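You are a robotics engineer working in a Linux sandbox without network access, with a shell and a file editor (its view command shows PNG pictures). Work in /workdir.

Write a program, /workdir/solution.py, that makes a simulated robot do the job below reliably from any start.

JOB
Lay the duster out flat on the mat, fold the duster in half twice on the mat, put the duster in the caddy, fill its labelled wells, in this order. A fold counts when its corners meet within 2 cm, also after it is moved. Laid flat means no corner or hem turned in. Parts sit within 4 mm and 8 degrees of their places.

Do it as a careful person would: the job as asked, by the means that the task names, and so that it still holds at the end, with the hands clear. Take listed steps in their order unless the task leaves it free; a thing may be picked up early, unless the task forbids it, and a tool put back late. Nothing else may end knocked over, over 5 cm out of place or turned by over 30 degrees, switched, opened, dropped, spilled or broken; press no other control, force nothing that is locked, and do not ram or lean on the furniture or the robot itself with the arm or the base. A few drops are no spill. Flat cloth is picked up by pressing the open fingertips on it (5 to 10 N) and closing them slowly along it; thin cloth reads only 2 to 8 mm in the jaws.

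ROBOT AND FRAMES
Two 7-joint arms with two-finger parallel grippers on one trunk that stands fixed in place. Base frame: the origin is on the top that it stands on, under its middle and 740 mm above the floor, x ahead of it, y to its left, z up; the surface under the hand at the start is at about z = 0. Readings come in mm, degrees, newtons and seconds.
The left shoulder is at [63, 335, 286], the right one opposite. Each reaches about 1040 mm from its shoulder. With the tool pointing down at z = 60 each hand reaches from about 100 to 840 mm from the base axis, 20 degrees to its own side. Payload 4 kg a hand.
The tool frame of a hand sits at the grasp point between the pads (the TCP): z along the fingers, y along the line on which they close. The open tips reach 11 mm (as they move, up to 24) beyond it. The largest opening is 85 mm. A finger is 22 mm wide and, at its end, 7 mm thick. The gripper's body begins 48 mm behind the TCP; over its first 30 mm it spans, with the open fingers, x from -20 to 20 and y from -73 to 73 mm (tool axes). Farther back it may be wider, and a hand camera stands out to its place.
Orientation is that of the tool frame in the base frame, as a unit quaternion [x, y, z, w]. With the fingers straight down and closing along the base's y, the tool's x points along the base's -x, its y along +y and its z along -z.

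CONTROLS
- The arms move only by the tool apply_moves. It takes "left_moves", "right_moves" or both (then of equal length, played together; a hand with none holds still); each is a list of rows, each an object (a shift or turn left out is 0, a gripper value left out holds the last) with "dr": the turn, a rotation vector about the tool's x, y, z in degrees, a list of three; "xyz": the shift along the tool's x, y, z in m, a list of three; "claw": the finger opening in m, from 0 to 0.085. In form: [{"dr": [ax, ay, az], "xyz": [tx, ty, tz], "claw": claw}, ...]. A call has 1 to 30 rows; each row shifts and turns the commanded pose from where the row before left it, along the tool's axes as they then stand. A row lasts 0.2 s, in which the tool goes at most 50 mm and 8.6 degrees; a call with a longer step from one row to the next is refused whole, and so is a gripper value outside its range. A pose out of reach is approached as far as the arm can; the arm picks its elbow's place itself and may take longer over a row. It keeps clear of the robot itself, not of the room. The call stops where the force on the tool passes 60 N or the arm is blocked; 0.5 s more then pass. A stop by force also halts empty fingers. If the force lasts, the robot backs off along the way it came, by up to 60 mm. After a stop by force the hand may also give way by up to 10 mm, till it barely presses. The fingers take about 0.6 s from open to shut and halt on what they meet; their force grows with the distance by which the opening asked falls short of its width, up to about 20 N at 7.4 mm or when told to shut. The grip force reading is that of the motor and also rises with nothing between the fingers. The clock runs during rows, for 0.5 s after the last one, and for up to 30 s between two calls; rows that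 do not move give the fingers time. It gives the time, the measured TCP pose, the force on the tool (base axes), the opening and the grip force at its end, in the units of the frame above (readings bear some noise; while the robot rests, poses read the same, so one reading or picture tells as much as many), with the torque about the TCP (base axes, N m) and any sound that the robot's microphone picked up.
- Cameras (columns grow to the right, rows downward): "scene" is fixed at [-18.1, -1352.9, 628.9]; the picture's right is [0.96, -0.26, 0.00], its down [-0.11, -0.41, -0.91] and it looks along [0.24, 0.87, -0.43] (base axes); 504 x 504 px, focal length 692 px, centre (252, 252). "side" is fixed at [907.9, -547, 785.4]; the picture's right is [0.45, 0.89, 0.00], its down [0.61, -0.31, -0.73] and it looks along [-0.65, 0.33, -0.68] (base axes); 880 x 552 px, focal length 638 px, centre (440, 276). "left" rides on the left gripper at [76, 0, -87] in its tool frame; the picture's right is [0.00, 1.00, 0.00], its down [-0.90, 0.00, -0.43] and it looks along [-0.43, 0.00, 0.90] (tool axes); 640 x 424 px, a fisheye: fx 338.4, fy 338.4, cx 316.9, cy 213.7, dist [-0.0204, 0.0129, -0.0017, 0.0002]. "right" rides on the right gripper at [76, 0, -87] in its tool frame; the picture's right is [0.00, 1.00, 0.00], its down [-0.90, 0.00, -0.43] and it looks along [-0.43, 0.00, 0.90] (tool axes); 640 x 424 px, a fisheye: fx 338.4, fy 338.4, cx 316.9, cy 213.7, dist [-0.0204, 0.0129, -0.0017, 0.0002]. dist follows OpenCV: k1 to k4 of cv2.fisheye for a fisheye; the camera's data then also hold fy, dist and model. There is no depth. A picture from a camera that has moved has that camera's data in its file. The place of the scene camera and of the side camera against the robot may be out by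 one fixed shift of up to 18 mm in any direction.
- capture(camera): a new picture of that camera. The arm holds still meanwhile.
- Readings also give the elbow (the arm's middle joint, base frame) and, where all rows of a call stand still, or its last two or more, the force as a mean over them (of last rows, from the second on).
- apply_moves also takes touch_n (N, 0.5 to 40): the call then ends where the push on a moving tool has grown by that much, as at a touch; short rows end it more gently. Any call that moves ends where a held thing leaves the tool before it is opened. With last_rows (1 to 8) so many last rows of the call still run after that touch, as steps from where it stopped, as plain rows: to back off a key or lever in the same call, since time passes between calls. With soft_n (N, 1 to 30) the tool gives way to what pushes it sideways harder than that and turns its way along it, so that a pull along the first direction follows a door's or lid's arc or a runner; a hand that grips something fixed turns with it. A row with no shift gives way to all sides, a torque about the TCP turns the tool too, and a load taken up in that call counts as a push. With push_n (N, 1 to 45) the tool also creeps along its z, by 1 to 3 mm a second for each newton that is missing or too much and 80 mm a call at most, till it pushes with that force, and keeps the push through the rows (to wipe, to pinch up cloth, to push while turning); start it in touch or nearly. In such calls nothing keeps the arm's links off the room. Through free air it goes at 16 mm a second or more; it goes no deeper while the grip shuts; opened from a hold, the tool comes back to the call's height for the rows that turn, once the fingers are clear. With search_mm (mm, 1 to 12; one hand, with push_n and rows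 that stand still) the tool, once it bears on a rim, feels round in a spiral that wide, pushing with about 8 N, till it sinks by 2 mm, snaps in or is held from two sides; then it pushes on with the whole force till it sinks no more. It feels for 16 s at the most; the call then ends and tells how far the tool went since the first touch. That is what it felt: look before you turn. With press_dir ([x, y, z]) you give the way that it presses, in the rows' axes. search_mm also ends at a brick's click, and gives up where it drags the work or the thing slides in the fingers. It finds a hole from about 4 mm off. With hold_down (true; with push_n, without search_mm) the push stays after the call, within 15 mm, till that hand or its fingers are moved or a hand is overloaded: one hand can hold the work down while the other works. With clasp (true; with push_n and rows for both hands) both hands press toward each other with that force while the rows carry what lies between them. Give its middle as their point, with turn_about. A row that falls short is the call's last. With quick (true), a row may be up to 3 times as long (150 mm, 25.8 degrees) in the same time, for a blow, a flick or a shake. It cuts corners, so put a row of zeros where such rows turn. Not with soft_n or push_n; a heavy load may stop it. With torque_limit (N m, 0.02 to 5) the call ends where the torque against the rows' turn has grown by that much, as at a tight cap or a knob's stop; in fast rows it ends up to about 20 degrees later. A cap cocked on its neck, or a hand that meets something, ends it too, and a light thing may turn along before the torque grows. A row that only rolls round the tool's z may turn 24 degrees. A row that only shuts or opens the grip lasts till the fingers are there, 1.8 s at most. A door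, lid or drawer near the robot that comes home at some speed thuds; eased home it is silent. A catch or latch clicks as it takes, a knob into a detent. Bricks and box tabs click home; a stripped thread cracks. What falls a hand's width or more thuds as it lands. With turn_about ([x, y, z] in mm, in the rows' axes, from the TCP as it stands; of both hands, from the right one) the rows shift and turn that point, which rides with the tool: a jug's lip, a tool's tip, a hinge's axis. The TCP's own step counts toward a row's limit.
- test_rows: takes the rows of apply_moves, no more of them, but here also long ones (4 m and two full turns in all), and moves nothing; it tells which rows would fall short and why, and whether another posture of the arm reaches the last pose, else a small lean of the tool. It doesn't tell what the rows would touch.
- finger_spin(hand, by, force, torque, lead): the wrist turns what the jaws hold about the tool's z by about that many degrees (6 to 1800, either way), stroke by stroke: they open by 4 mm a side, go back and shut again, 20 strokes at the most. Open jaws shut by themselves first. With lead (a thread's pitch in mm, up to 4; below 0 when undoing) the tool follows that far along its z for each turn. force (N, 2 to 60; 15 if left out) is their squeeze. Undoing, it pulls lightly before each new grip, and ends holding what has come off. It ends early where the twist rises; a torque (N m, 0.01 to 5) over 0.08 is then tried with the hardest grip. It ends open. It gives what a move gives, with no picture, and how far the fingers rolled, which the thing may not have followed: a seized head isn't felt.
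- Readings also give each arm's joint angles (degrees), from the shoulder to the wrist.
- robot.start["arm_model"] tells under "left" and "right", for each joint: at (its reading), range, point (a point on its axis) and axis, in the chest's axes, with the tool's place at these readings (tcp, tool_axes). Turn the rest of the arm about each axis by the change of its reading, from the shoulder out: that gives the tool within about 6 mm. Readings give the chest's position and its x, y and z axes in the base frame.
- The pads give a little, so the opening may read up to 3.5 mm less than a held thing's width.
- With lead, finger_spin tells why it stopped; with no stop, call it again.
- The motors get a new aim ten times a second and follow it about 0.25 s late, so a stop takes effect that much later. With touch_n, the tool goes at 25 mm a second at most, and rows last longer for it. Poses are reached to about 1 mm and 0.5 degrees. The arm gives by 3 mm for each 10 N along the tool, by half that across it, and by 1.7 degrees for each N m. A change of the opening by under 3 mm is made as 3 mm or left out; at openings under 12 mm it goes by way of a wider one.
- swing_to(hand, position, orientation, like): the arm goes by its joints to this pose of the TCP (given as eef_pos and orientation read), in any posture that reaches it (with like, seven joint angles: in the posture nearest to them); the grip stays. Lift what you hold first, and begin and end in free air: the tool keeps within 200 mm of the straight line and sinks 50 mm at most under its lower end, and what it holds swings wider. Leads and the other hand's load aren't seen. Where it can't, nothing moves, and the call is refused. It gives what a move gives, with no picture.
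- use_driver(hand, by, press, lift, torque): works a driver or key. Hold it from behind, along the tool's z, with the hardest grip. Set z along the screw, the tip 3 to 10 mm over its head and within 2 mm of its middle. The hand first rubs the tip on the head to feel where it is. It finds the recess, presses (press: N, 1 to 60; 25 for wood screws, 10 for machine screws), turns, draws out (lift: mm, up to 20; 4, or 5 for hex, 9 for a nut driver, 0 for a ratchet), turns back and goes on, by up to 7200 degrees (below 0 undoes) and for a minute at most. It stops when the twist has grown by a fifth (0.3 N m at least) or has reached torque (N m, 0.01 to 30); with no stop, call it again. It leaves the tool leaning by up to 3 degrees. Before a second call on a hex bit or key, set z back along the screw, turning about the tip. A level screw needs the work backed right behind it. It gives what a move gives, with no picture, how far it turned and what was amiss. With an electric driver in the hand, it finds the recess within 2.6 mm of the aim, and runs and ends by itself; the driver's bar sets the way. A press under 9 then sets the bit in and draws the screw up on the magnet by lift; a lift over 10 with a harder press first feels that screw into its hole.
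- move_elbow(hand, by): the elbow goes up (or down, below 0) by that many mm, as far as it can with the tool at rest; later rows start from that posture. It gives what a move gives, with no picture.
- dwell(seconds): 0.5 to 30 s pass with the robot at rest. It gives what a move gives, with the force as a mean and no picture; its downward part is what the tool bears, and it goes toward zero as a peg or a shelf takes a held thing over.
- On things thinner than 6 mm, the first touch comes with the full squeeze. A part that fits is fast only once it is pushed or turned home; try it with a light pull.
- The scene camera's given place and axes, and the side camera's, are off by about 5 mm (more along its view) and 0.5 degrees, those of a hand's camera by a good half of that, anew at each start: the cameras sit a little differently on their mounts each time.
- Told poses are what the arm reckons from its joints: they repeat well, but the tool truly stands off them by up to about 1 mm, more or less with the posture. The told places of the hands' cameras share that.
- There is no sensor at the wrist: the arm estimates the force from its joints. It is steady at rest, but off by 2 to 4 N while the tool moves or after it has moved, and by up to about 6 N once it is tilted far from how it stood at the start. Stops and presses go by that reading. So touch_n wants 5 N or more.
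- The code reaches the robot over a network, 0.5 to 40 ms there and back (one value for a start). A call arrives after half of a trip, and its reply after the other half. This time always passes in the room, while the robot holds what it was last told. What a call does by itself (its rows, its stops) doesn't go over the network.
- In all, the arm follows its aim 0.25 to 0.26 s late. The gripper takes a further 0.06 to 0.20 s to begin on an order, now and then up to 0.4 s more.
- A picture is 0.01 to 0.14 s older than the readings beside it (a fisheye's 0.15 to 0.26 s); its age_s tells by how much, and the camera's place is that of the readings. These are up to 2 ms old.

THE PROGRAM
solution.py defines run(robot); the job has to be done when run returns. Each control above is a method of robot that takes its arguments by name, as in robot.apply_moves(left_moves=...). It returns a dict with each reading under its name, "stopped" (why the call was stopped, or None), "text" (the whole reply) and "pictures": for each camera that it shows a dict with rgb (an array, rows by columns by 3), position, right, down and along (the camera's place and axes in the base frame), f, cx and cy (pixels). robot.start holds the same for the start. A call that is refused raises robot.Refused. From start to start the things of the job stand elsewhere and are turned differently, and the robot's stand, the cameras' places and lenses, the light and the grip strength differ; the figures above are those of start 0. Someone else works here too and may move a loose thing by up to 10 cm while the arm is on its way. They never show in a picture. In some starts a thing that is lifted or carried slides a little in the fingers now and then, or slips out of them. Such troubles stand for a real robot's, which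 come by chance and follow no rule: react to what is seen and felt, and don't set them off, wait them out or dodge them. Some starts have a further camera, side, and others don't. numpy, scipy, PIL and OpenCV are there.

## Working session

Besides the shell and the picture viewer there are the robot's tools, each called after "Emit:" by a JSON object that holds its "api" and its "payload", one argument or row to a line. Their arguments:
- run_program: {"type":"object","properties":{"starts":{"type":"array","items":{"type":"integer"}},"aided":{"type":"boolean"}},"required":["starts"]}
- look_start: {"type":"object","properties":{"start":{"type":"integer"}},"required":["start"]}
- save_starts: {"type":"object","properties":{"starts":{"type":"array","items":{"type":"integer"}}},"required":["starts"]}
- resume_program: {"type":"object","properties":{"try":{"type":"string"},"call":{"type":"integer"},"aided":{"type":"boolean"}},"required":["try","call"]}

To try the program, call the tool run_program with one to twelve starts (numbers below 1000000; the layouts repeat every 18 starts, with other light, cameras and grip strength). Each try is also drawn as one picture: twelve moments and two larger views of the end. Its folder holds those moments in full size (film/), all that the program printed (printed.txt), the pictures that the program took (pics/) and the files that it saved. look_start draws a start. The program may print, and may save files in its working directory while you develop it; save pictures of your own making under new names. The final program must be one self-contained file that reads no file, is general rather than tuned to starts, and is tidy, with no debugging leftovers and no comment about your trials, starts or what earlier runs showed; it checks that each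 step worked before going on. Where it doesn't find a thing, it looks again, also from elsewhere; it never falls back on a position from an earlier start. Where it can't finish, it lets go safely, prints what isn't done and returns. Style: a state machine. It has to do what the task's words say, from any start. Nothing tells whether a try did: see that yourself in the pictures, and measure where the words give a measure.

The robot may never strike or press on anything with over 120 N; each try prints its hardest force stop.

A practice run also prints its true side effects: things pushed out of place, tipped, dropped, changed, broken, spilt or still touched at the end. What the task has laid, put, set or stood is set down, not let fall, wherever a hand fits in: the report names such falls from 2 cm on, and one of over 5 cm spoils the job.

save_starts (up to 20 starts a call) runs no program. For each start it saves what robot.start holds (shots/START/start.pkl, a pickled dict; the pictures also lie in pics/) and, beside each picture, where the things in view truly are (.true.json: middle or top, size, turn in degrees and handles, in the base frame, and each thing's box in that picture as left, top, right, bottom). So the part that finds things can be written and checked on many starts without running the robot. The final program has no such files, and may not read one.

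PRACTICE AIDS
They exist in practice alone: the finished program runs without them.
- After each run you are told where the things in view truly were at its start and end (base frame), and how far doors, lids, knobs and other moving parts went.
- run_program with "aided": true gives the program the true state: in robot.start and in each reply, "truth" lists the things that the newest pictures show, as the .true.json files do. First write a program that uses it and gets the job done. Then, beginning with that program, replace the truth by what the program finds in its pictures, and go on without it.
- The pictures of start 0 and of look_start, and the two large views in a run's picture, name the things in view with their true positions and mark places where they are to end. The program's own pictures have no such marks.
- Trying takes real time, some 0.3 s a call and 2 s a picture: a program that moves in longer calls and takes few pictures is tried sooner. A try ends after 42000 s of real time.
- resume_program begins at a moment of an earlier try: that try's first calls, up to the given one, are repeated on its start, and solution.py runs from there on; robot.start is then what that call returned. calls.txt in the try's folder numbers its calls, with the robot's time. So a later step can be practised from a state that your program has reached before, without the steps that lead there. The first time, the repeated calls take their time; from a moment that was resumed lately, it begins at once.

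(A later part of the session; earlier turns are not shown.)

```bash
cd /workdir && cat src/p2_view.py
```

```text
# ---------------------------------------------------------------- pictures

class View:
    """A picture of a hand camera, placed in the work frame.

    mount is how the camera truly sits: a shift (mm) and a turn (degrees) in its own axes.
    white is the colour of the lit table, by which the colours are divided.
    """

    def __init__(self, picture, frame, mount=np.zeros(6), white=np.ones(3)):
        self.picture = picture
        told = Rotation.from_matrix(np.array([picture["right"], picture["down"], picture["along"]]).T)
        self.place = frame.from_base(picture["position"] + told.apply(mount[:3]))
        self.axes = (frame.turn.inv() * told * Rotation.from_rotvec(mount[3:], degrees=True)).as_matrix()
        self.focal = np.array([picture["f"], picture.get("fy", picture["f"])])
        self.centre = np.array([picture["cx"], picture["cy"]])
        self.white = np.asarray(white, np.float32)

    def rgb(self):
        return cv2.GaussianBlur(np.asarray(self.picture["rgb"], np.float32), (0, 0), 0.7) / self.white

    def _radius(self, angle):
        """How far from the centre, in focal lengths, a ray at this angle to the axis lands."""
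        if self.picture.get("model") != "fisheye":
            return np.tan(np.minimum(angle, 1.4))
        return angle * np.polyval([*self.picture["dist"][::-1], 1.0], angle ** 2)

    def pixels(self, points):
        local = (np.asarray(points, float) - self.place) @ self.axes
        off = np.hypot(local[..., 0], local[..., 1]) + 1e-9
        scale = self._radius(np.arctan2(off, local[..., 2])) / off
        return self.centre + self.focal * local[..., :2] * scale[..., None]

    def rays(self, pixels):
        flat = (np.asarray(pixels, float) - self.centre) / self.focal
        off = np.linalg.norm(flat, axis=-1, keepdims=True) + 1e-12
        table = np.linspace(0, 1.4, 1400)
        angle = np.interp(off, self._radius(table), table)
        return np.concatenate([flat / off * np.sin(angle), np.cos(angle)], -1) @ self.axes.T

    def hits(self, pixels, z):
        """Where the rays through pixels meet the level z."""
        rays = self.rays(pixels)
        return self.place + rays * ((z - self.place[2]) / np.minimum(rays[..., 2:], -1e-3))

    def sample(self, layer, points, outside):
        """What a layer of the picture holds where the points of a grid are seen."""
        pixels = self.pixels(points).astype(np.float32)
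        return cv2.remap(layer, pixels, None, cv2.INTER_LINEAR, borderValue=(outside,) * 3)

    def colours(self, points):
        return self.sample(self.rgb, points, math.nan)

    def paints(self):
        """For each paint of the items, where the picture shows it."""
        red, green, blue = np.moveaxis(self.rgb, -1, 0)
        greenish = green > 1.22 * red + 0.02
        sheen = (blue < 0.58) & (blue > 1.13 * red) & (blue < 1.3 * red)
        masks = {"red": (red > 1.7 * green) & (red > 1.5 * blue) & (red > 0.22),
                 "blue": (blue > 1.5 * green) & (blue > 1.9 * red) & (blue > 0.22),
                 "green": greenish & (green > 1.18 * blue),
                 "wood": (red > 1.12 * green) & (red < 1.65 * green) & (blue > 0.55 * green)
                 & (blue < 0.92 * green) & (red > 0.27),
                 "dark": ((self.rgb.max(-1) < 0.37) | sheen) & ~greenish}
        return {paint: cv2.GaussianBlur(mask.astype(np.float32), (0, 0), 1.0) for paint, mask in masks.items()}

    def edges(self):
        """How clear an edge, from 0 to 1, runs across the picture at each pixel, and up and down it.

        A change of hue counts for more than one of brightness, which may be a shadow's.
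        """
        tones = np.log(self.rgb + 0.1)
        tones = 1.8 * (tones - 0.67 * tones.mean(-1, keepdims=True))
        slopes = (ndimage.gaussian_filter(tones, (1, 1, 0), order=order) for order in ((1, 0, 0), (0, 1, 0)))
        return [np.tanh(np.linalg.norm(slope, axis=-1) / 0.16) for slope in slopes]

    def aim(self, z=0.0):
        return self.hits(self.centre, z)


class Plan:
    """A square of a view redrawn as seen from straight above: rows along u, columns along v."""

    def __init__(self, view, middle, reach, z, pitch=1.0):
        self.pitch, self.z = pitch, z
        self.corner = np.array(middle[:2], float) - reach
        cells = np.arange(int(2 * reach / pitch))
        self.points = self.place(np.stack(np.meshgrid(cells, cells, indexing="ij"), -1))
        self.rgb = view.colours(self.points)
        self.seen = ~np.isnan(self.rgb[..., 0])
        self.rgb[~self.seen] = 0

    def place(self, cells):
        level = self.corner + np.asarray(cells, float) * self.pitch
        return np.concatenate([level, np.full((*level.shape[:-1], 1), self.z)], -1)

    def outlines(self, mask):
        """The outlines of the patches of a mask as (area, points), the largest first."""
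        found = cv2.findContours(mask.astype(np.uint8), cv2.RETR_EXTERNAL, cv2.CHAIN_APPROX_NONE)[0]
        return sorted(((cv2.contourArea(c) * self.pitch ** 2, self.place(c[:, 0, ::-1])) for c in found),
                      key=lambda patch: -patch[0])


def tidy(mask, size=3):
    disc = cv2.getStructuringElement(cv2.MORPH_ELLIPSE, (size, size))
    return cv2.morphologyEx(mask.astype(np.uint8), cv2.MORPH_OPEN, disc) > 0


def is_mat(rgb):
    red, green, blue = np.moveaxis(rgb, -1, 0)
    return (green > 1.35 * red + 0.02) & (blue < 1.45 * green) & (green < 0.7)


def is_cloth(rgb):
    red, green, blue = np.moveaxis(rgb, -1, 0)
    return (blue < 0.8 * green - 0.02) & (red > 1.02 * green) & (red > 0.13)


def fit_line(points, tolerance=2.0):
    """The level line that most of the points lie on: a point of it, its direction, their share."""
    points = np.asarray(points, float)[:, :2]
    picks = points[np.linspace(0, len(points) - 1, min(len(points), 24)).astype(int)]
    best = np.ones(len(points), bool)
    count = 0
    for a, b in itertools.combinations(picks, 2):
        if span(a, b) > 8:
            near = np.abs((points - a) @ along(heading_of(b - a) + 90)[:2]) < tolerance
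            if near.sum() > count:
                best, count = near, near.sum()
    middle = points[best].mean(0)
    return at(middle, 0), at(np.linalg.svd(points[best] - middle, full_matrices=False)[2][0], 0), best.mean()


def crossing(one, other):
    (a, da, _), (b, db, _) = one, other
    return a + da * np.cross(b - a, db)[2] / np.cross(da, db)[2]


def fit_sides(outline, depth):
    """Lines along the four sides of a four-sided outline, those facing about -v, +u, +v and -u."""
    angle = wrap(cv2.minAreaRect(outline[:, :2].astype(np.float32))[2], 90)
    normals = np.array([along(angle + turn) for turn in (-90, 0, 90, 180)])
    heights = outline @ normals.T
    depths = heights.max(0) - heights
    return [fit_line(outline[(depths.argmin(1) == side) & (depths[:, side] < depth)]) for side in range(4)]


def corners_of(sides):
    """The corners at (-u, -v), (+u, -v), (+u, +v) and (-u, +v)."""
    return np.array([crossing(sides[i - 1], sides[i]) for i in range(4)])


def find_mat(view):
    """The middle of the mat and the heading of an edge, or None."""
    plan = Plan(view, view.aim(), 600, MAT_TOP, 2.0)
    patches = [points for area, points in plan.outlines(tidy(is_mat(plan.rgb), 7)) if area > 20000]
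    if not patches:
        return None
    sides = fit_sides(np.vstack(patches), 10)
    corners = corners_of(sides)
    edges = np.roll(corners, -1, 0) - corners
    lengths = np.linalg.norm(edges, axis=1)
    if lengths.min() < CLOTH or np.ptp(lengths) > 0.06 * lengths.max():
        return None
    first = heading_of(edges[0])
    return corners.mean(0), first + np.mean([wrap(heading_of(edge) - first, 90) for edge in edges])


# ---------------------------------------------------------------- the caddy

class Caddy:
    """Where the caddy stands: the middle of its tray and the heading of its row of wells."""

    TRAY = 112.0                 # half the tray's inner width
    FLOOR, TOP = 4.0, 26.0
    ROW = 159.0                  # the wells' row lies this far to the left of the tray's middle
    WELLS = {"oil": (-85.8, 38.0), "polish": (-21.8, 55.0), "grease": (39.2, 32.0), "brush": (90.4, 29.0)}

    def __init__(self, middle, heading):
        self.middle, self.heading = at(middle, 0), heading

    def place(self, ahead, left, z=0.0):
        return self.middle + along(self.heading) * ahead + along(self.heading + 90) * left + UP * z

    def local(self, points):
        return (points - self.middle) @ np.array([along(self.heading), along(self.heading + 90), UP]).T

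    def well(self, name):
        return self.place(self.WELLS[name][0], self.ROW, self.TOP)

    def distance(self, points):
        """The level distance of points from the caddy's outline, below 0 inside it."""
        over = np.abs(self.local(points)[..., :2] - [0, 39]) - [116, 155]
        return np.linalg.norm(np.maximum(over, 0), axis=-1) + np.minimum(over.max(-1), 0)

    @classmethod
    def through(cls, wells):
        """The caddy that has its wells, two at least, at the given places."""
        offsets = [cls.WELLS[name][0] for name in wells]
        row, start = np.polyfit(offsets, np.array(list(wells.values())), 1)
        heading = heading_of(row)
        start += (row - along(heading)) * np.mean(offsets)
        return cls(start - along(heading + 90) * cls.ROW, heading)


def trace_disc(view, middle, diameter):
    """The middle of a level disc near a point that is darker than its surroundings, or None."""
    spokes = np.array([along(angle) for angle in np.arange(0, 360, 6.0)])
    terms = np.c_[spokes[:, :2], np.ones(len(spokes))]
    pixel = max(0.5, np.linalg.norm(view.place - middle) / view.focal[0])
    for width in (min(7.0, 0.3 * diameter), 2 + 1.5 * pixel):
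        radii = diameter / 2 + np.arange(-width, width + 0.1, 0.2)
        grey = view.colours(middle + spokes[:, None] * radii[:, None]).min(-1)
        good = ~np.isnan(grey).any(1) & (grey[:, 0] < 0.65 * grey[:, -1])
        rise = ndimage.gaussian_filter1d(np.nan_to_num(grey), 3, axis=1, order=1, mode="nearest")
        peak = np.maximum(rise - 0.6 * rise.max(1, keepdims=True), 0) + 1e-12
        edge = peak @ radii / peak.sum(1)
        for tolerance in (3.0, 2 * pixel, 1.4 * pixel, pixel):
            if good.mean() < 0.55:
                return None
            fit = np.linalg.lstsq(terms[good], edge[good], rcond=None)[0]
            good &= np.abs(terms @ fit - edge) < tolerance + span(fit, (0, 0)) ** 2 / diameter
        middle = middle + at(fit, 0)
    return middle if abs(2 * fit[2] - diameter) < 3 + 2 * pixel else None


def trace_wells(view, caddy):
    traced = {name: trace_disc(view, caddy.well(name), size) for name, (_, size) in Caddy.WELLS.items()}
    return {name: middle for name, middle in traced.items() if middle is not None}


def find_wells(view, least=3):
    """The middles of the open wells by name; empty where fewer than least are seen."""
    plan = Plan(view, view.aim(Caddy.TOP), 450, Caddy.TOP)
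    grey = plan.rgb.mean(-1)
    around = cv2.morphologyEx(grey, cv2.MORPH_CLOSE, np.ones((65, 65), np.uint8))
    holes = []
    for share in (0.55, 0.4, 0.25):
        for area, points in plan.outlines(tidy(plan.seen & (grey < share * around), 9)):
            middle, radius = cv2.minEnclosingCircle(points[:, :2].astype(np.float32))
            if 11 < radius < 32 and area > 0.75 * math.pi * radius ** 2:
                if all(span(middle, other) > 8 for other, _ in holes):
                    holes.append((at(middle, Caddy.TOP), 2 * radius))
    best = {}
    for pair in itertools.permutations(holes, 2):
        for names in itertools.combinations(Caddy.WELLS, 2):
            offsets, sizes = zip(*(Caddy.WELLS[name] for name in names))
            if (abs(span(pair[0][0], pair[1][0]) - (offsets[1] - offsets[0])) < 5
                    and all(abs(hole[1] - size) < 6 for hole, size in zip(pair, sizes))):
                traced = trace_wells(view, Caddy.through({n: hole[0] for n, hole in zip(names, pair)}))
                if len(traced) > len(best):
                    best = traced
    return best if len(best) >= least else {}


def calibrate(pictures, frame):
    """How the camera sits on its mount, from the wells seen from several sides, and the misfit in mm."""
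    sightings = []
    for picture in pictures:
        view = View(picture, frame)
        wells = find_wells(view)
        if wells:
            sightings.append((picture, list(wells), view.pixels(list(wells.values()))))
            caddy = Caddy.through(wells)
    if len(sightings) < 3:
        return np.zeros(6), math.inf

    def misses(unknown):
        moved = Caddy(caddy.middle[:2] + unknown[6:8], caddy.heading + unknown[8])
        found = [View(picture, frame, unknown[:6]).hits(pixels, Caddy.TOP) - [moved.well(n) for n in names]
                 for picture, names, pixels in sightings]
        return np.r_[np.vstack(found)[:, :2].ravel(), unknown[:6] * [0.15, 0.15, 0.1, 1, 1, 1]]

    best = optimize.least_squares(misses, np.zeros(9))
    return best.x[:6], math.sqrt(np.mean(best.fun[:-6] ** 2))


def table_colour(views, caddy):
    """The colour of the lit table behind the wells."""
    grid = np.array([[caddy.place(ahead, left) for ahead in range(-110, 111, 5)] for left in range(215, 300, 5)])
    colours = np.vstack([view.colours(grid).reshape(-1, 3) for view in views])
    colours = colours[~np.isnan(colours[:, 0])]
    light = colours.sum(1)
    low, high = np.percentile(light, [70, 90])
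    return np.median(colours[(light >= low) & (light <= high)], 0)
```

```bash
cd /workdir && cat src/p6_states.py
```

```text
# ---------------------------------------------------------------- the job

FLAT_MIDDLE = (83.0, 46.0)                     # where the flat duster clears the robot's feet
SPINE = np.array([[271.0, 224], [-93, 223]])   # where the ends of the first fold lie within reach
HANG = 216.0                                   # the v at which the strip's end is held up
STROKES = down(5, 16, 85), down(45, 28, 35), down(0), down(0, 5)      # how the hands reach its corners
NEAREST = {"right": [-90, -128, 0], "left": [-150, 100, 0]}           # the least u and v of a stroke
READY = {"right": ([135, 20, 150], down(45, 15, 85), 0), "left": ([0, 250, 170], down(0), 0)}
STEPS = "spread", "lay_anew", "smooth", "fold_once", "align", "put_in", "fill"      # for each stage
NO_CLOTH = 0.7                                 # jaws that are shut farther than this are empty
PLEAT = 1.75, 3.5                              # between these openings the jaws hold one even pleat
TWO_LAYERS = 2.8                               # the least opening of jaws that hold both layers of the strip
TWO_FACES = 2.1                                # the same, where they hold them flat
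OVERHANG = 18.0                                # how far the duster in the tray may seem to reach over its walls
HANDS_APART = 280.0                            # the distance at which the hands can turn freely
MOST_VISITS = {"choose": 200, "recover": 50, "park": 40, "fill": 30}      # for other states: 8


class Job(Porter):
    """The state machine.  Each state does one step, checks it and names the next state."""

    def run(self, state="survey"):
        visits = collections.Counter()
        while state != "done" and visits[state] < MOST_VISITS.get(state, 8):
            visits[state] += 1
            try:
                state = getattr(self, state)()
            except Trouble as trouble:
                print(f"{state}: {trouble}")
                state = "recover"
        self.finish(state == "done")

    def survey(self):
        """Find the caddy, the mat and the items."""
        self.arms.frame = Frame()
        pictures = self.first_look()
        pictures.append(self.find_frame(pictures[-1]))
        self.arms.raise_elbow("left", 20)
        self.find_items([self.view(pictures[2]), self.view(pictures[-1])])
        return "choose"

    def choose(self):
        """Name the step that is due."""
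        if self.to_park():
            return "park"
        return "check" if len(self.filled) == len(ITEMS) else STEPS[self.stage]

    def recover(self):
        """Put down what the hands hold, and look where everything is."""
        self.clear_hands()
        if self.caddy is None:
            return "survey"
        views = [self.view_from(by_camera([420, 150, 360], down(-60, 5)), left=LEFT_ASIDE),
                 self.view_from(self.overhead([220, 60], 470))]
        self.check_caddy(views[1])
        self.find_items(views)
        if self.stage != STOWED:
            self.find_stage()
        return "choose"

    def check(self):
        """See that the duster lies in the tray and each item stands in its well."""
        views = [self.view_from(self.overhead(self.caddy.place(ahead, 60), 330)) for ahead in (-80, 40)]
        for name, item in ITEMS.items():
            parts = [dataclasses.replace(item, bands=((paint, max(start, Caddy.TOP), end, *rest),))
                     for paint, start, end, *rest in item.bands if end > Caddy.TOP + 10]
            score = max(find_standing(views, part, self.caddy.well(name), 8, lambda feet: Caddy.FLOOR)[2] for part in parts)
            if score < 0.15 and name in trace_wells(views[0], self.caddy):
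                self.filled.remove(name)
                raise Trouble(f"the {name} is not seen in its well")
        return "done"

    def finish(self, done):
        """Take the hands clear, and say what is left undone."""
        try:
            self.clear_hands()
        except Trouble as trouble:
            print(f"the hands may not be clear: {trouble}")
        steps = {FLAT: "lay the duster flat", HALVED: "fold it once", QUARTERED: "fold it again",
                 STOWED: "put it in the caddy"}
        left = [step for stage, step in steps.items() if self.stage < stage]
        left += [f"put the {name} in its well" for name in Caddy.WELLS if name not in self.filled]
        print("The job is done." if done else "Not done: " + ", ".join(left or ["the last check"]) + ".")

    def put_down(self):
        """Lower what the hands hold till it rests on something."""
        arms = self.arms
        gripping = [hand for hand in HANDS if arms.gap(hand) > NO_CLOTH and arms.now[hand + "_grip_force"] > 8]
        if "right" in gripping and arms.gap("right") > 18:
            arms.go(right=(at(arms.place("right"), 20), None), step=3, touch_n=6)
        elif gripping and self.stage < QUARTERED and max(arms.place(hand)[2] for hand in gripping) > 140:
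            lowered = {"left": ([-20, 260, 40], down(0)), "right": ([0, 60, 40], down(0))}
            if "left" not in gripping:
                arms.go(left=LEFT_ASIDE, slack=60)
            elif "right" not in gripping:
                arms.go(right=([330, -40, 300], down(0)), slack=60)
            arms.go(**{hand: lowered[hand] for hand in gripping}, step=25, slack=60)

    def clear_hands(self):
        """Set down an item or lay down the duster, open the hands and raise them."""
        arms = self.arms
        for _ in range(3):
            try:
                self.put_down()
                break
            except Trouble:
                for hand in HANDS:
                    arms.raise_elbow(hand)
        arms.jaws(**{hand: min(85, arms.gap(hand) + 22) for hand in HANDS})
        with contextlib.suppress(Trouble):
            arms.go(**{hand: (at(arms.place(hand), max(HOVER + 30, arms.place(hand)[2])), None) for hand in HANDS},
                    step=30, slack=60)
        if min(arms.place(hand)[2] for hand in HANDS) < HOVER - 30:
            raise Trouble("the hands could not be raised")
        apart = at(arms.place("left") - arms.place("right"), 0)
        if np.linalg.norm(apart) < HANDS_APART - 10:
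            arms.shift(left=unit(apart) * HANDS_APART - apart, slack=60)
        arms.raise_elbow("right", 70)

    # ---- the items

    def to_park(self):
        """The items that have to be stood somewhere else first."""
        return [name for name, (foot, axis) in self.places.items() if name not in self.filled
                and (axis[2] < 0.7 or foot[2] > 8 or in_the_way(foot) and self.stage != STOWED)]

    def neighbours(self, name):
        """The loose items that stand right beside an item."""
        outside = item_points(ITEMS[name], *self.places[name])
        return [other for other, (foot, _) in self.places.items() if other not in (name, *self.filled)
                and min(span(point, foot) for point in outside) < ITEMS[other].width / 2 + 25]

    def park(self):
        """Stand one item that has fallen, or is in the way of the duster or of such an item, on a free place."""
        waiting = sorted(self.to_park(), key=lambda name: -self.places[name][0][1])
        choices = [(name, least) for names, least in ((waiting, 12), (waiting, 5), (self.neighbours(waiting[0]), 1),
                                                      (waiting, 1), (waiting, -4)) for name in names]
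        grasps = ((name, least, self.grasp_pose(name, least)) for name, least in choices)
        name, least, grasp = next((choice for choice in grasps if choice[2]), (waiting[0], 0, None))
        if grasp is None or self.doubts > 2:
            self.doubts = 0
            self.roll_clear(name)
            return "recover"
        if self.sight(name, grasp):
            self.stand_down(name, self.take(name, self.grasp_pose(name, least) or grasp))
        return "choose"

    def fill(self):
        """Stand the next item in its well."""
        name = next(name for name in Caddy.WELLS if name not in self.filled)
        grasp = self.grasp_pose(name, 3, for_well=True)
        for_well = grasp is not None
        grasp = grasp or self.grasp_pose(name, 1) or self.grasp_pose(name, -4)
        if grasp is None:
            raise Trouble(f"the {name} cannot be reached")
        if self.sight(name, grasp):
            hold = self.take(name, self.grasp_pose(name, 1, for_well) or grasp)
            if not for_well:
                self.stand_down(name, hold)
            elif self.insert(name, hold):
                self.filled.append(name)
        return "choose"

    # ---- looking at the duster

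    def holding(self, *hands):
        for hand in hands:
            if self.arms.gap(hand) < NO_CLOTH:
                raise Trouble(f"the {hand} hand has no cloth")

    def see_cloth(self, middle, height, reach=300):
        """Take the left hand aside and look down on the duster."""
        view = self.view_from(self.overhead(middle, height), left=LEFT_ASIDE)
        for hand in HANDS:
            self.arms.raise_elbow(hand, 20)
        self.shape = find_cloth(view, at(middle, 0), reach, MAT_TOP + 3)
        if self.shape is None:
            raise Trouble("the duster was not found")

    def overhang(self):
        """How far the duster, as last seen, reaches over the tray's walls."""
        return np.abs(self.caddy.local(self.shape.outline)[:, :2]).max() - Caddy.TRAY

    def find_stage(self):
        """Look for the duster on the whole bench and tell from its shape how far it has got."""
        self.see_cloth([280, 30], 500, 480)
        if self.stage == HEAPED and self.overhang() < 60:
            return
        self.see_cloth(np.clip(self.shape.middle[:2], [90, -60], [520, 135]), 480 if self.stage < HALVED else 360, 380)
        if self.stage >= HALVED and self.shape.measures(*QUARTER):
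            self.stage = STOWED if self.overhang() < OVERHANG else QUARTERED
        elif self.stage >= FLAT and self.shape.measures(*ROUGH_HALF):
            self.stage = HALVED
        else:
            self.stage = OPEN if self.shape.lies_open() else RUMPLED

    def tray_corners(self):
        """Look into the tray; give the duster's two corners on the mat's side in the tray's frame."""
        for _ in range(2):
            view = self.view_from(by_camera(self.caddy.place(-20, 30, 300), down(self.caddy.heading + 15, -12)))
            if self.check_caddy(view):
                break
        caddy = self.caddy
        tips = [cloth_tip(view, caddy.place(-85, side * 85), 62, 8, caddy.heading + side * 135) for side in (1, -1)]
        if any(tip is None for tip in tips):
            raise Trouble("the duster's corners were not found")
        return [caddy.local(tip) for tip in tips]

    # ---- laying it flat

    def tray_grips(self):
        """For each hand, a corner of the duster in the tray, the place to pinch it at, the rotation and the opening."""
        left, right = self.tray_corners()
        caddy = self.caddy
        place = caddy.place(max(right[0] + 18, -92), max(right[1] + 22, -85), 8)
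        grips = {"right": (right, place, down(caddy.heading + 20, 10, caddy.heading), 24)}
        for lean in range(14, 36, 4):
            rot = down(caddy.heading, -lean)
            off_wall = 2 + 11 / math.cos(math.radians(lean)) + 22 * math.tan(math.radians(lean))
            place = caddy.place(max(left[0] + 12, off_wall - Caddy.TRAY), min(left[1] - 26, 78), 8)
            if self.arms.reaches("left", (at(place, 100), rot)):
                break
        return {**grips, "left": (left, place, rot, 38)}

    def take_corners(self):
        """Pinch and raise two neighbouring corners of the duster in the tray; give the length of hem between the hands."""
        arms, grips = self.arms, self.tray_grips()
        arms.raise_elbow("right", 20)
        empty, insets = list(grips), {}
        for deeper in (0, 6, 12, 3):
            for hand in empty:
                corner, place, rot, opening = grips[hand]
                place = place + along(self.caddy.heading) * deeper
                way = [(*by_tips(place + UP * 60, rot, opening), opening), by_tips(place, rot, opening)]
                if span(arms.place(hand), place) > 100 and hand == "left":
                    way.insert(0, (place + [-110, 50, 200], rot, opening))
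                arms.move(**{hand: way})
                arms.pinch([hand], opening, 7)
                insets[hand] = abs(self.caddy.local(place)[1] - corner[1])
            with contextlib.suppress(Trouble):
                arms.shift(left=UP * 75, right=UP * 75, step=25, rest=2)
            empty = [hand for hand in grips if arms.gap(hand) < NO_CLOTH]
            if not empty:
                return CLOTH - 28 - sum(insets.values())
            arms.go(**{hand: by_tips(place + UP * (60 if hand in empty else 4), rot)
                       for hand, (_, place, rot, _) in grips.items()}, step=25)
        raise Trouble("the duster's corners could not be pinched")

    def spread(self):
        """Lift the duster out of the tray by two neighbouring corners and lay it out."""
        arms, reach = self.arms, self.take_corners()
        level = (arms.place("left") + arms.place("right"))[1] / 2
        arms.move(step=30, rest=5, **both([
            side_by_side([370, 0.7 * level + 15, 206], -90, 220, down(0, -22), down(20, 10, 0)),
            side_by_side([345, 0.3 * level + 50, 336], -90, reach - 25, down(0, -26), down(22)),
            side_by_side([330, 75, 396], -90, reach - 4, *HANGING)]))
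        return self.lay_out(reach)

    def pinch_pleats(self, poses, opening, push):
        """Pinch a pleat with each of the hands at its pose, and ease off."""
        arms = self.arms
        arms.jaws(**dict.fromkeys(poses, opening))
        arms.go(**poses)
        offset = max(arms.force(hand)[2] for hand in poses)
        arms.pinch(poses, opening, push + min(max(offset - 1, 0), 3))
        arms.shift(**dict.fromkeys(poses, UP * 3), rest=3)

    def pinch_top_layer(self, hand, pose):
        """Pinch from a wider or a narrower opening till the jaws hold one layer, as far as that can be done."""
        opening = 33
        for _ in range(5):
            self.pinch_pleats({hand: pose}, opening, 5.5)
            if PLEAT[0] < self.arms.gap(hand) <= TWO_LAYERS:
                return
            opening += 3 if self.arms.gap(hand) < TWO_LAYERS else -4

    def lay_anew(self):
        """Take a duster that lies badly by the ends of one hem and lay it out again."""
        arms = self.arms
        ends = self.shape.neighbours()
        if ends is None:
            raise Trouble("no corners of the duster were found")
        poses = {}
        for (hand, end), rot in itertools.product(zip(("right", "left"), ends), STROKES[:3]):
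            pose = by_tips(at(end, 7), rot, 36)
            clear = self.caddy.distance(end) > 35 and span(end, arms.trunk()) > 105
            if clear and arms.reaches(hand, pose) and self.room_at(pose, None, 36) > -26:
                poses[hand] = pose
        if not poses:
            raise Trouble("the duster's corners cannot be reached")
        arms.move(**{hand: [(at(place, 190), rot, 36 * (len(poses) - 1)), (place, rot)]
                     for hand, (place, rot) in poses.items()})
        if len(poses) == 1:
            hand, = poses
            way = at({"left": [-40, 325], "right": [60, 100]}[hand] - poses[hand][0][:2], 0)
            arms.drag(**{hand: unit(way) * min(130, np.linalg.norm(way))})
            arms.shift(**{hand: UP * 130})
            self.see_cloth([110, 100], 500, 380)
            return "lay_anew"
        for hand, pose in poses.items():
            self.pinch_top_layer(hand, pose)
        arms.shift(left=UP * 60, right=UP * 60, step=25, rest=2)
        self.holding(*HANDS)
        width = min(max(span(*ends) - 8, 200), CLOTH - 54)
        arms.move(step=30, **both([side_by_side([120, 110, 190], -90, width, down(-15, 10, 180), down(20, 10, 100)),
                                   side_by_side([330, 75, 396], -90, width - 20, *HANGING)]))
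        arms.swing("left", arms.pose("left"), 10)
        arms.move(touch_n=8, rest=4, **both([side_by_side([330, 75, 396], -90, CLOTH - 52, *HANGING)]))
        return self.lay_out(span(*map(arms.tips, HANDS)))

    def lay_out(self, reach):
        """Lower the hanging duster onto its hem and draw it down over the mat."""
        arms = self.arms
        self.holding(*HANDS)
        arms.move(step=25, **both([
            side_by_side([330, 75, 346], -90, reach - 4, down(-10, 26, 175), down(25, 5, 90)),
            side_by_side([305, 74, 328], -90, reach - 2, down(-10, 24, 175), down(26, 8, 95)),
            side_by_side([250, 72, 304], -90, reach, down(-10, 22, 175), down(28, 12, 100)),
            side_by_side([95, 65, 146], -90, reach + 3, down(-15, 10, 180), down(35, 25, 100))]))
        arms.move(step=20, **both([side_by_side([-62, 50, 12], -90, reach, down(-20, 5, 90), down(30, 15, 85))]))
        arms.jaws(left=35, right=35)
        arms.shift(left=[10, 10, 120], right=[10, -5, 120])
        self.see_cloth([90, 45], 480)
        if not self.shape.lies_open():
            raise Trouble("the duster does not lie open")
        self.stage = OPEN
        return "choose"

    def smooth(self):
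        """Draw opposite corners to their places with the fingertips, till the duster lies flat and square."""
        sides, rolled = [], []
        for _ in range(20):
            shape = self.shape
            shifts = at(FLAT_MIDDLE, shape.corners[0, 2]) + OUTWARD * (CLOTH / 2 - 2) - shape.corners
            misses = np.linalg.norm(shifts, axis=1)
            if shape.measures(CLOTH - 4, CLOTH - 4, 6) and misses.max() < 13:
                self.stage = FLAT
                return "choose"
            if not shape.lies_open():
                break
            sides.append(shape.sides)
            longest = np.max(sides[-3:], axis=0)
            blunt = max((longest.argmin(), (longest.argmin() + 1) % 4),
                        key=lambda end: (-rolled.count(end), max(shape.bluntness[end], 20), OUTWARD[end] @ [2, 1, 0]))
            if len(sides) >= (5 if rolled or shape.bluntness[blunt] < 22 else 3) and longest.min() < CLOTH - 20:
                self.stroke({blunt: ([55, 55, 0], -OUTWARD[blunt] * 70)})
                sides, rolled = [], [*rolled, blunt]
            else:
                pair = (0, 2) if misses[::2].max() > misses[1::2].max() else (1, 3)
                self.stroke({i: ([24, 15, 0], shifts[i] * min(1, 60 / misses[i])) for i in pair})
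            self.see_cloth([90, 45], 480)
        print("smooth: the duster does not lie flat")
        self.stage = RUMPLED
        return "choose"

    def stroke(self, strokes):
        """Draw the duster along by some corners, each given with how far inside it to press, and the shift.

        Drawn outward, a corner pulls the cloth flat; drawn inward, it rolls out what is turned under.
        """
        arms, ways, shifts = self.arms, {}, {}
        for i, (inside, shift) in strokes.items():
            hand = "right" if i < 2 or i + 1 in strokes else "left"
            place = np.maximum(self.shape.corners[i] - OUTWARD[i] * inside, NEAREST[hand])
            pose = by_tips(at(place, 4.5), STROKES[i])
            ways[hand], shifts[hand] = [READY[hand], (pose[0] + UP * 70, pose[1]), pose], shift
        arms.move(**ways)
        arms.drag(**shifts)
        arms.move(**{hand: [(arms.place(hand) + UP * 80, None), READY[hand]] for hand in ways})

    # ---- folding it and putting it away

    def skew(self):
        """How far the two corners beside the left hand lie to one side, as its camera shows them."""
        view = View(self.arms.robot.capture(camera="left")["pictures"]["left"], self.arms.frame, white=self.white)
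        tips = [cloth_tip(view, self.arms.tips("left") + [-28, side * 150, 0], 70, 4, side * 115) for side in (-1, 1)]
        return math.nan if any(tip is None for tip in tips) else (tips[0] @ [-1, 1, 0] + tips[1] @ [1, 1, 0]) / 2

    def fold_once(self):
        """Lift the duster by the ends of its middle line and lay the two halves down together."""
        arms, corners = self.arms, self.shape.corners
        ends = (corners[0] + corners[3]) / 2, (corners[1] + corners[2]) / 2
        heading, distance = heading_of(ends[1] - ends[0]), span(*ends) - 56
        middle, rot = sum(ends) / 2 + [0, self.aim, 0], down(heading)
        places = [middle + along(heading) * side * distance / 2 for side in (-1, 1)]

        def line(*places):
            return both(side_by_side(place, 0, distance - 2, down(0), down(0)) for place in np.array(places, float))

        def pleated():
            return all(PLEAT[0] < arms.gap(hand) < PLEAT[1] for hand in HANDS)

        def over_ends(height):
            return {hand: by_tips(at(place, height), rot, 36) for hand, place in zip(HANDS, places)}

        arms.go(right=(at(places[1], 170), rot, 36), left=(at(places[0] + [15, 60, 0], 190), rot, 36))
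        arms.go(**over_ends(60), rest=1)
        skew = self.skew()
        self.pinch_pleats(over_ends(6), 36, self.push)
        if not pleated():
            self.push = np.clip(self.push + (1 if min(map(arms.gap, HANDS)) <= PLEAT[0] else -0.5), 5, 9)
            raise Trouble("the duster was not pinched evenly")
        arms.move(step=25, rest=1, **line((102, middle[1], 60)))
        skew = np.nan_to_num(self.skew() - skew)
        if not pleated() or not -8 < skew < 4.5:
            self.aim = np.clip(self.aim + skew / 3, -2.5, 2.5)
            arms.move(step=15, **line((middle[0], middle[1], 12)))
            raise Trouble("the duster does not rise evenly")
        arms.move(step=25, rest=4, **line((106, middle[1], 195)))
        arms.move(step=10.5, **line((102, middle[1] - 70, 195)))
        self.holding(*HANDS)
        arms.move(step=20, **line(*LAYING))
        arms.jaws(left=36, right=36)
        arms.shift(left=UP * 90, right=UP * 90)
        self.see_cloth([90, 135], 330)
        if not self.shape.measures(*ROUGH_HALF):
            raise Trouble("the first fold is not even")
        self.stage = HALVED
        return "choose"

    def align(self):
        """Where the strip has shifted or is wrinkled, draw the ends of its fold to their places."""
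        for _ in range(5):
            misses = SPINE - self.shape.corners[2:, :2]
            shifts = np.c_[np.clip(misses, [-110, 0], [110, 60]), [0, 0]]
            if not self.shape.measures(*ROUGH_HALF) or self.shape.hems_differ():
                break
            if self.shape.measures(*HALF) and np.abs(shifts).max() < 22:
                return "fold_twice"
            self.stroke({2: ([25, 12, 0], shifts[0]), 3: ([25, 12, 0], shifts[1])})
            self.see_cloth([110, 135], 360)
        print("align: the first fold is not even")
        self.stage = RUMPLED
        return "choose"

    def lift_spine(self):
        """Pinch the strip's near end at its fold with the left hand, and raise it."""
        arms, corners = self.arms, self.shape.corners
        outward = heading_of(corners[2] + corners[1] - corners[3] - corners[0])
        place = self.shape.end_at(corners[2, 1] - 13) - along(outward) * 21
        rot = tip_over(90, 3) * down(88 + outward, 8, outward)
        arms.move(left=[([90, 250, 220], down(60), 54), by_tips(place + UP * 100, rot, 54)],
                  right=[([300, 50, 180], down(120, 15, -15)), by_camera([place[0] + 75, HANG - 105, 200], down(150, 28, -15))])
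        for push in (6, 7.5, 9):
            arms.move(left=[by_tips(place + UP * height, rot, 54) for height in (40, 9)])
            arms.pinch(["left"], 54, push, inward=-along(outward))
            if arms.gap("left") > TWO_LAYERS:
                grip = at(arms.tips("left"), 0)
                arms.move(left=[by_tips(grip + [8, 2, 25], across(0, 8)), by_tips([grip[0] - 5, HANG, 92], across(-25, 10))],
                          step=15, rest=2)
                return
            arms.jaws(left=54)
        raise Trouble("the strip's end could not be pinched")

    def take_hems(self):
        """Take the corner that hangs from the left hand by its faces, so that it gets no crease."""
        arms = self.arms
        lookout, rot = arms.pose("right"), down(145, 55, -5)
        for deeper, behind in ((0, 7), (3, 12), (6, 3), (3, 19), (6, 12)):
            self.holding("left")
            tip = cloth_tip(self.view(), arms.tips("left") + [50, -85, 0], 70, 2, -5)
            if tip is not None:
                place = by_tips([tip[0] - 34 - deeper, 0.6 * tip[1] + 0.4 * (HANG - 95) + 21, 12], rot)[0]
                around = place + [0, behind, 2]
                before = around - rot.apply(UP) * 55
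                arms.move(right=[(before, rot, 46), (around, rot), (around, rot, 34), (place, rot)], step=15)
                arms.jaws(right=0)
                if arms.gap("right") > TWO_FACES:
                    return
                arms.move(right=[(None, None, 34), (before, rot), (*lookout, 85)], rest=2)
        arms.go(left=by_tips(at(arms.tips("left") + [10, 60, 0], 14), across(0, 8)), step=15)
        raise Trouble("the strip's hanging corner was not caught")

    def fold_twice(self):
        """Hold the strip's near end by both corners, draw it clear of the trunk and turn it over onto the far end."""
        arms = self.arms
        self.lift_spine()
        self.take_hems()
        corner, heading = np.array([10.0, 60.0, 0.0]), 0.0
        arms.move(**page_poses(corner - along(0) * 35, heading, 0, 1), step=15)
        for first, last in ((0, 4), (4, 6)):
            self.holding(*HANDS)
            arms.move(**page_poses(corner, heading, first, last), step=20, rest=1)
            view = self.view()
            seen = cloth_tip(view, corner, 55, 5, -135)
            corner = corner if seen is None else at(seen, 0)
            seen = None if first else cloth_tip(view, corner + [0, 175, 0], 50, 10, 135)
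            heading = heading if seen is None else np.clip(heading_of(seen - corner) - 87.5, -8, 8)
        arms.move(**page_poses(corner, heading, 6, 7), step=20)
        arms.jaws(right=20)
        place = arms.place("right")
        arms.move(right=[(place + [-40, -6, 16], None), (place + [-45, -30, 70], None)], step=15)
        arms.jaws(left=44)
        arms.shift(left=[-45, 0, -2], step=10)
        arms.go(left=(arms.place("left") + [0, 50, 120], None), right=(arms.place("right") + [70, 0, 50], across(0, 0)))
        self.lead = 45.0
        self.see_cloth([105, 135], 300)
        if not self.shape.measures(*QUARTER):
            raise Trouble("the second fold is not even")
        self.stage = QUARTERED
        return "choose"

    def put_in(self):
        """Take the folded duster by its closed corner, which ties all the layers, and draw it into the tray."""
        arms, shape = self.arms, self.shape
        self.check_caddy(self.view_from(self.overhead(self.caddy.place(-90, 130), 300)))
        caddy = self.caddy
        corner = shape.corners[np.argmax(shape.corners @ along(self.lead))]
        outward = heading_of(corner - shape.middle) - 45
        place = at(corner - along(outward) * 10 - along(outward + 90) * 20, 0 if caddy.distance(corner) > 0 else 4)
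        rot = down(outward + 90, 12, outward)
        arms.move(right=[(*by_tips(place + UP * 90, rot, 52), 52), by_tips(place + UP * 14, rot, 52)])
        arms.pinch(["right"], 52, inward=-along(outward))
        way = [(np.array([205.0, 195, 30]), -10), (np.array([255.0, 145, 40]), -30)]
        way += [(caddy.place(ahead, left, z), caddy.heading + turn) for ahead, left, z, turn in INTO_TRAY]
        onward = along(caddy.heading - 45)
        way = [step for step in way[:-1] if (step[0] - place) @ onward > 20] + way[-1:]
        for part in way[:2], way[2:-3], way[2:][-3:]:
            self.holding("right")
            if part:
                arms.move(right=[by_tips(tips, down(turn + 90, 18, turn)) for tips, turn in part], step=20)
                self.lead = 22 + part[-1][1] * 0.75 if arms.gap("right") > NO_CLOTH else self.lead - 15
        arms.jaws(right=25)
        arms.shift(right=along(caddy.heading - 90) * 15 + UP * 80)
        self.see_cloth(caddy.place(0, 30)[:2], 330, 250)
        if self.overhang() > OVERHANG or not self.shape.measures(*QUARTER):
            raise Trouble("the duster does not lie folded in the tray")
        self.stage = STOWED
        return "choose"


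def run(robot):
    Job(robot).run()
```

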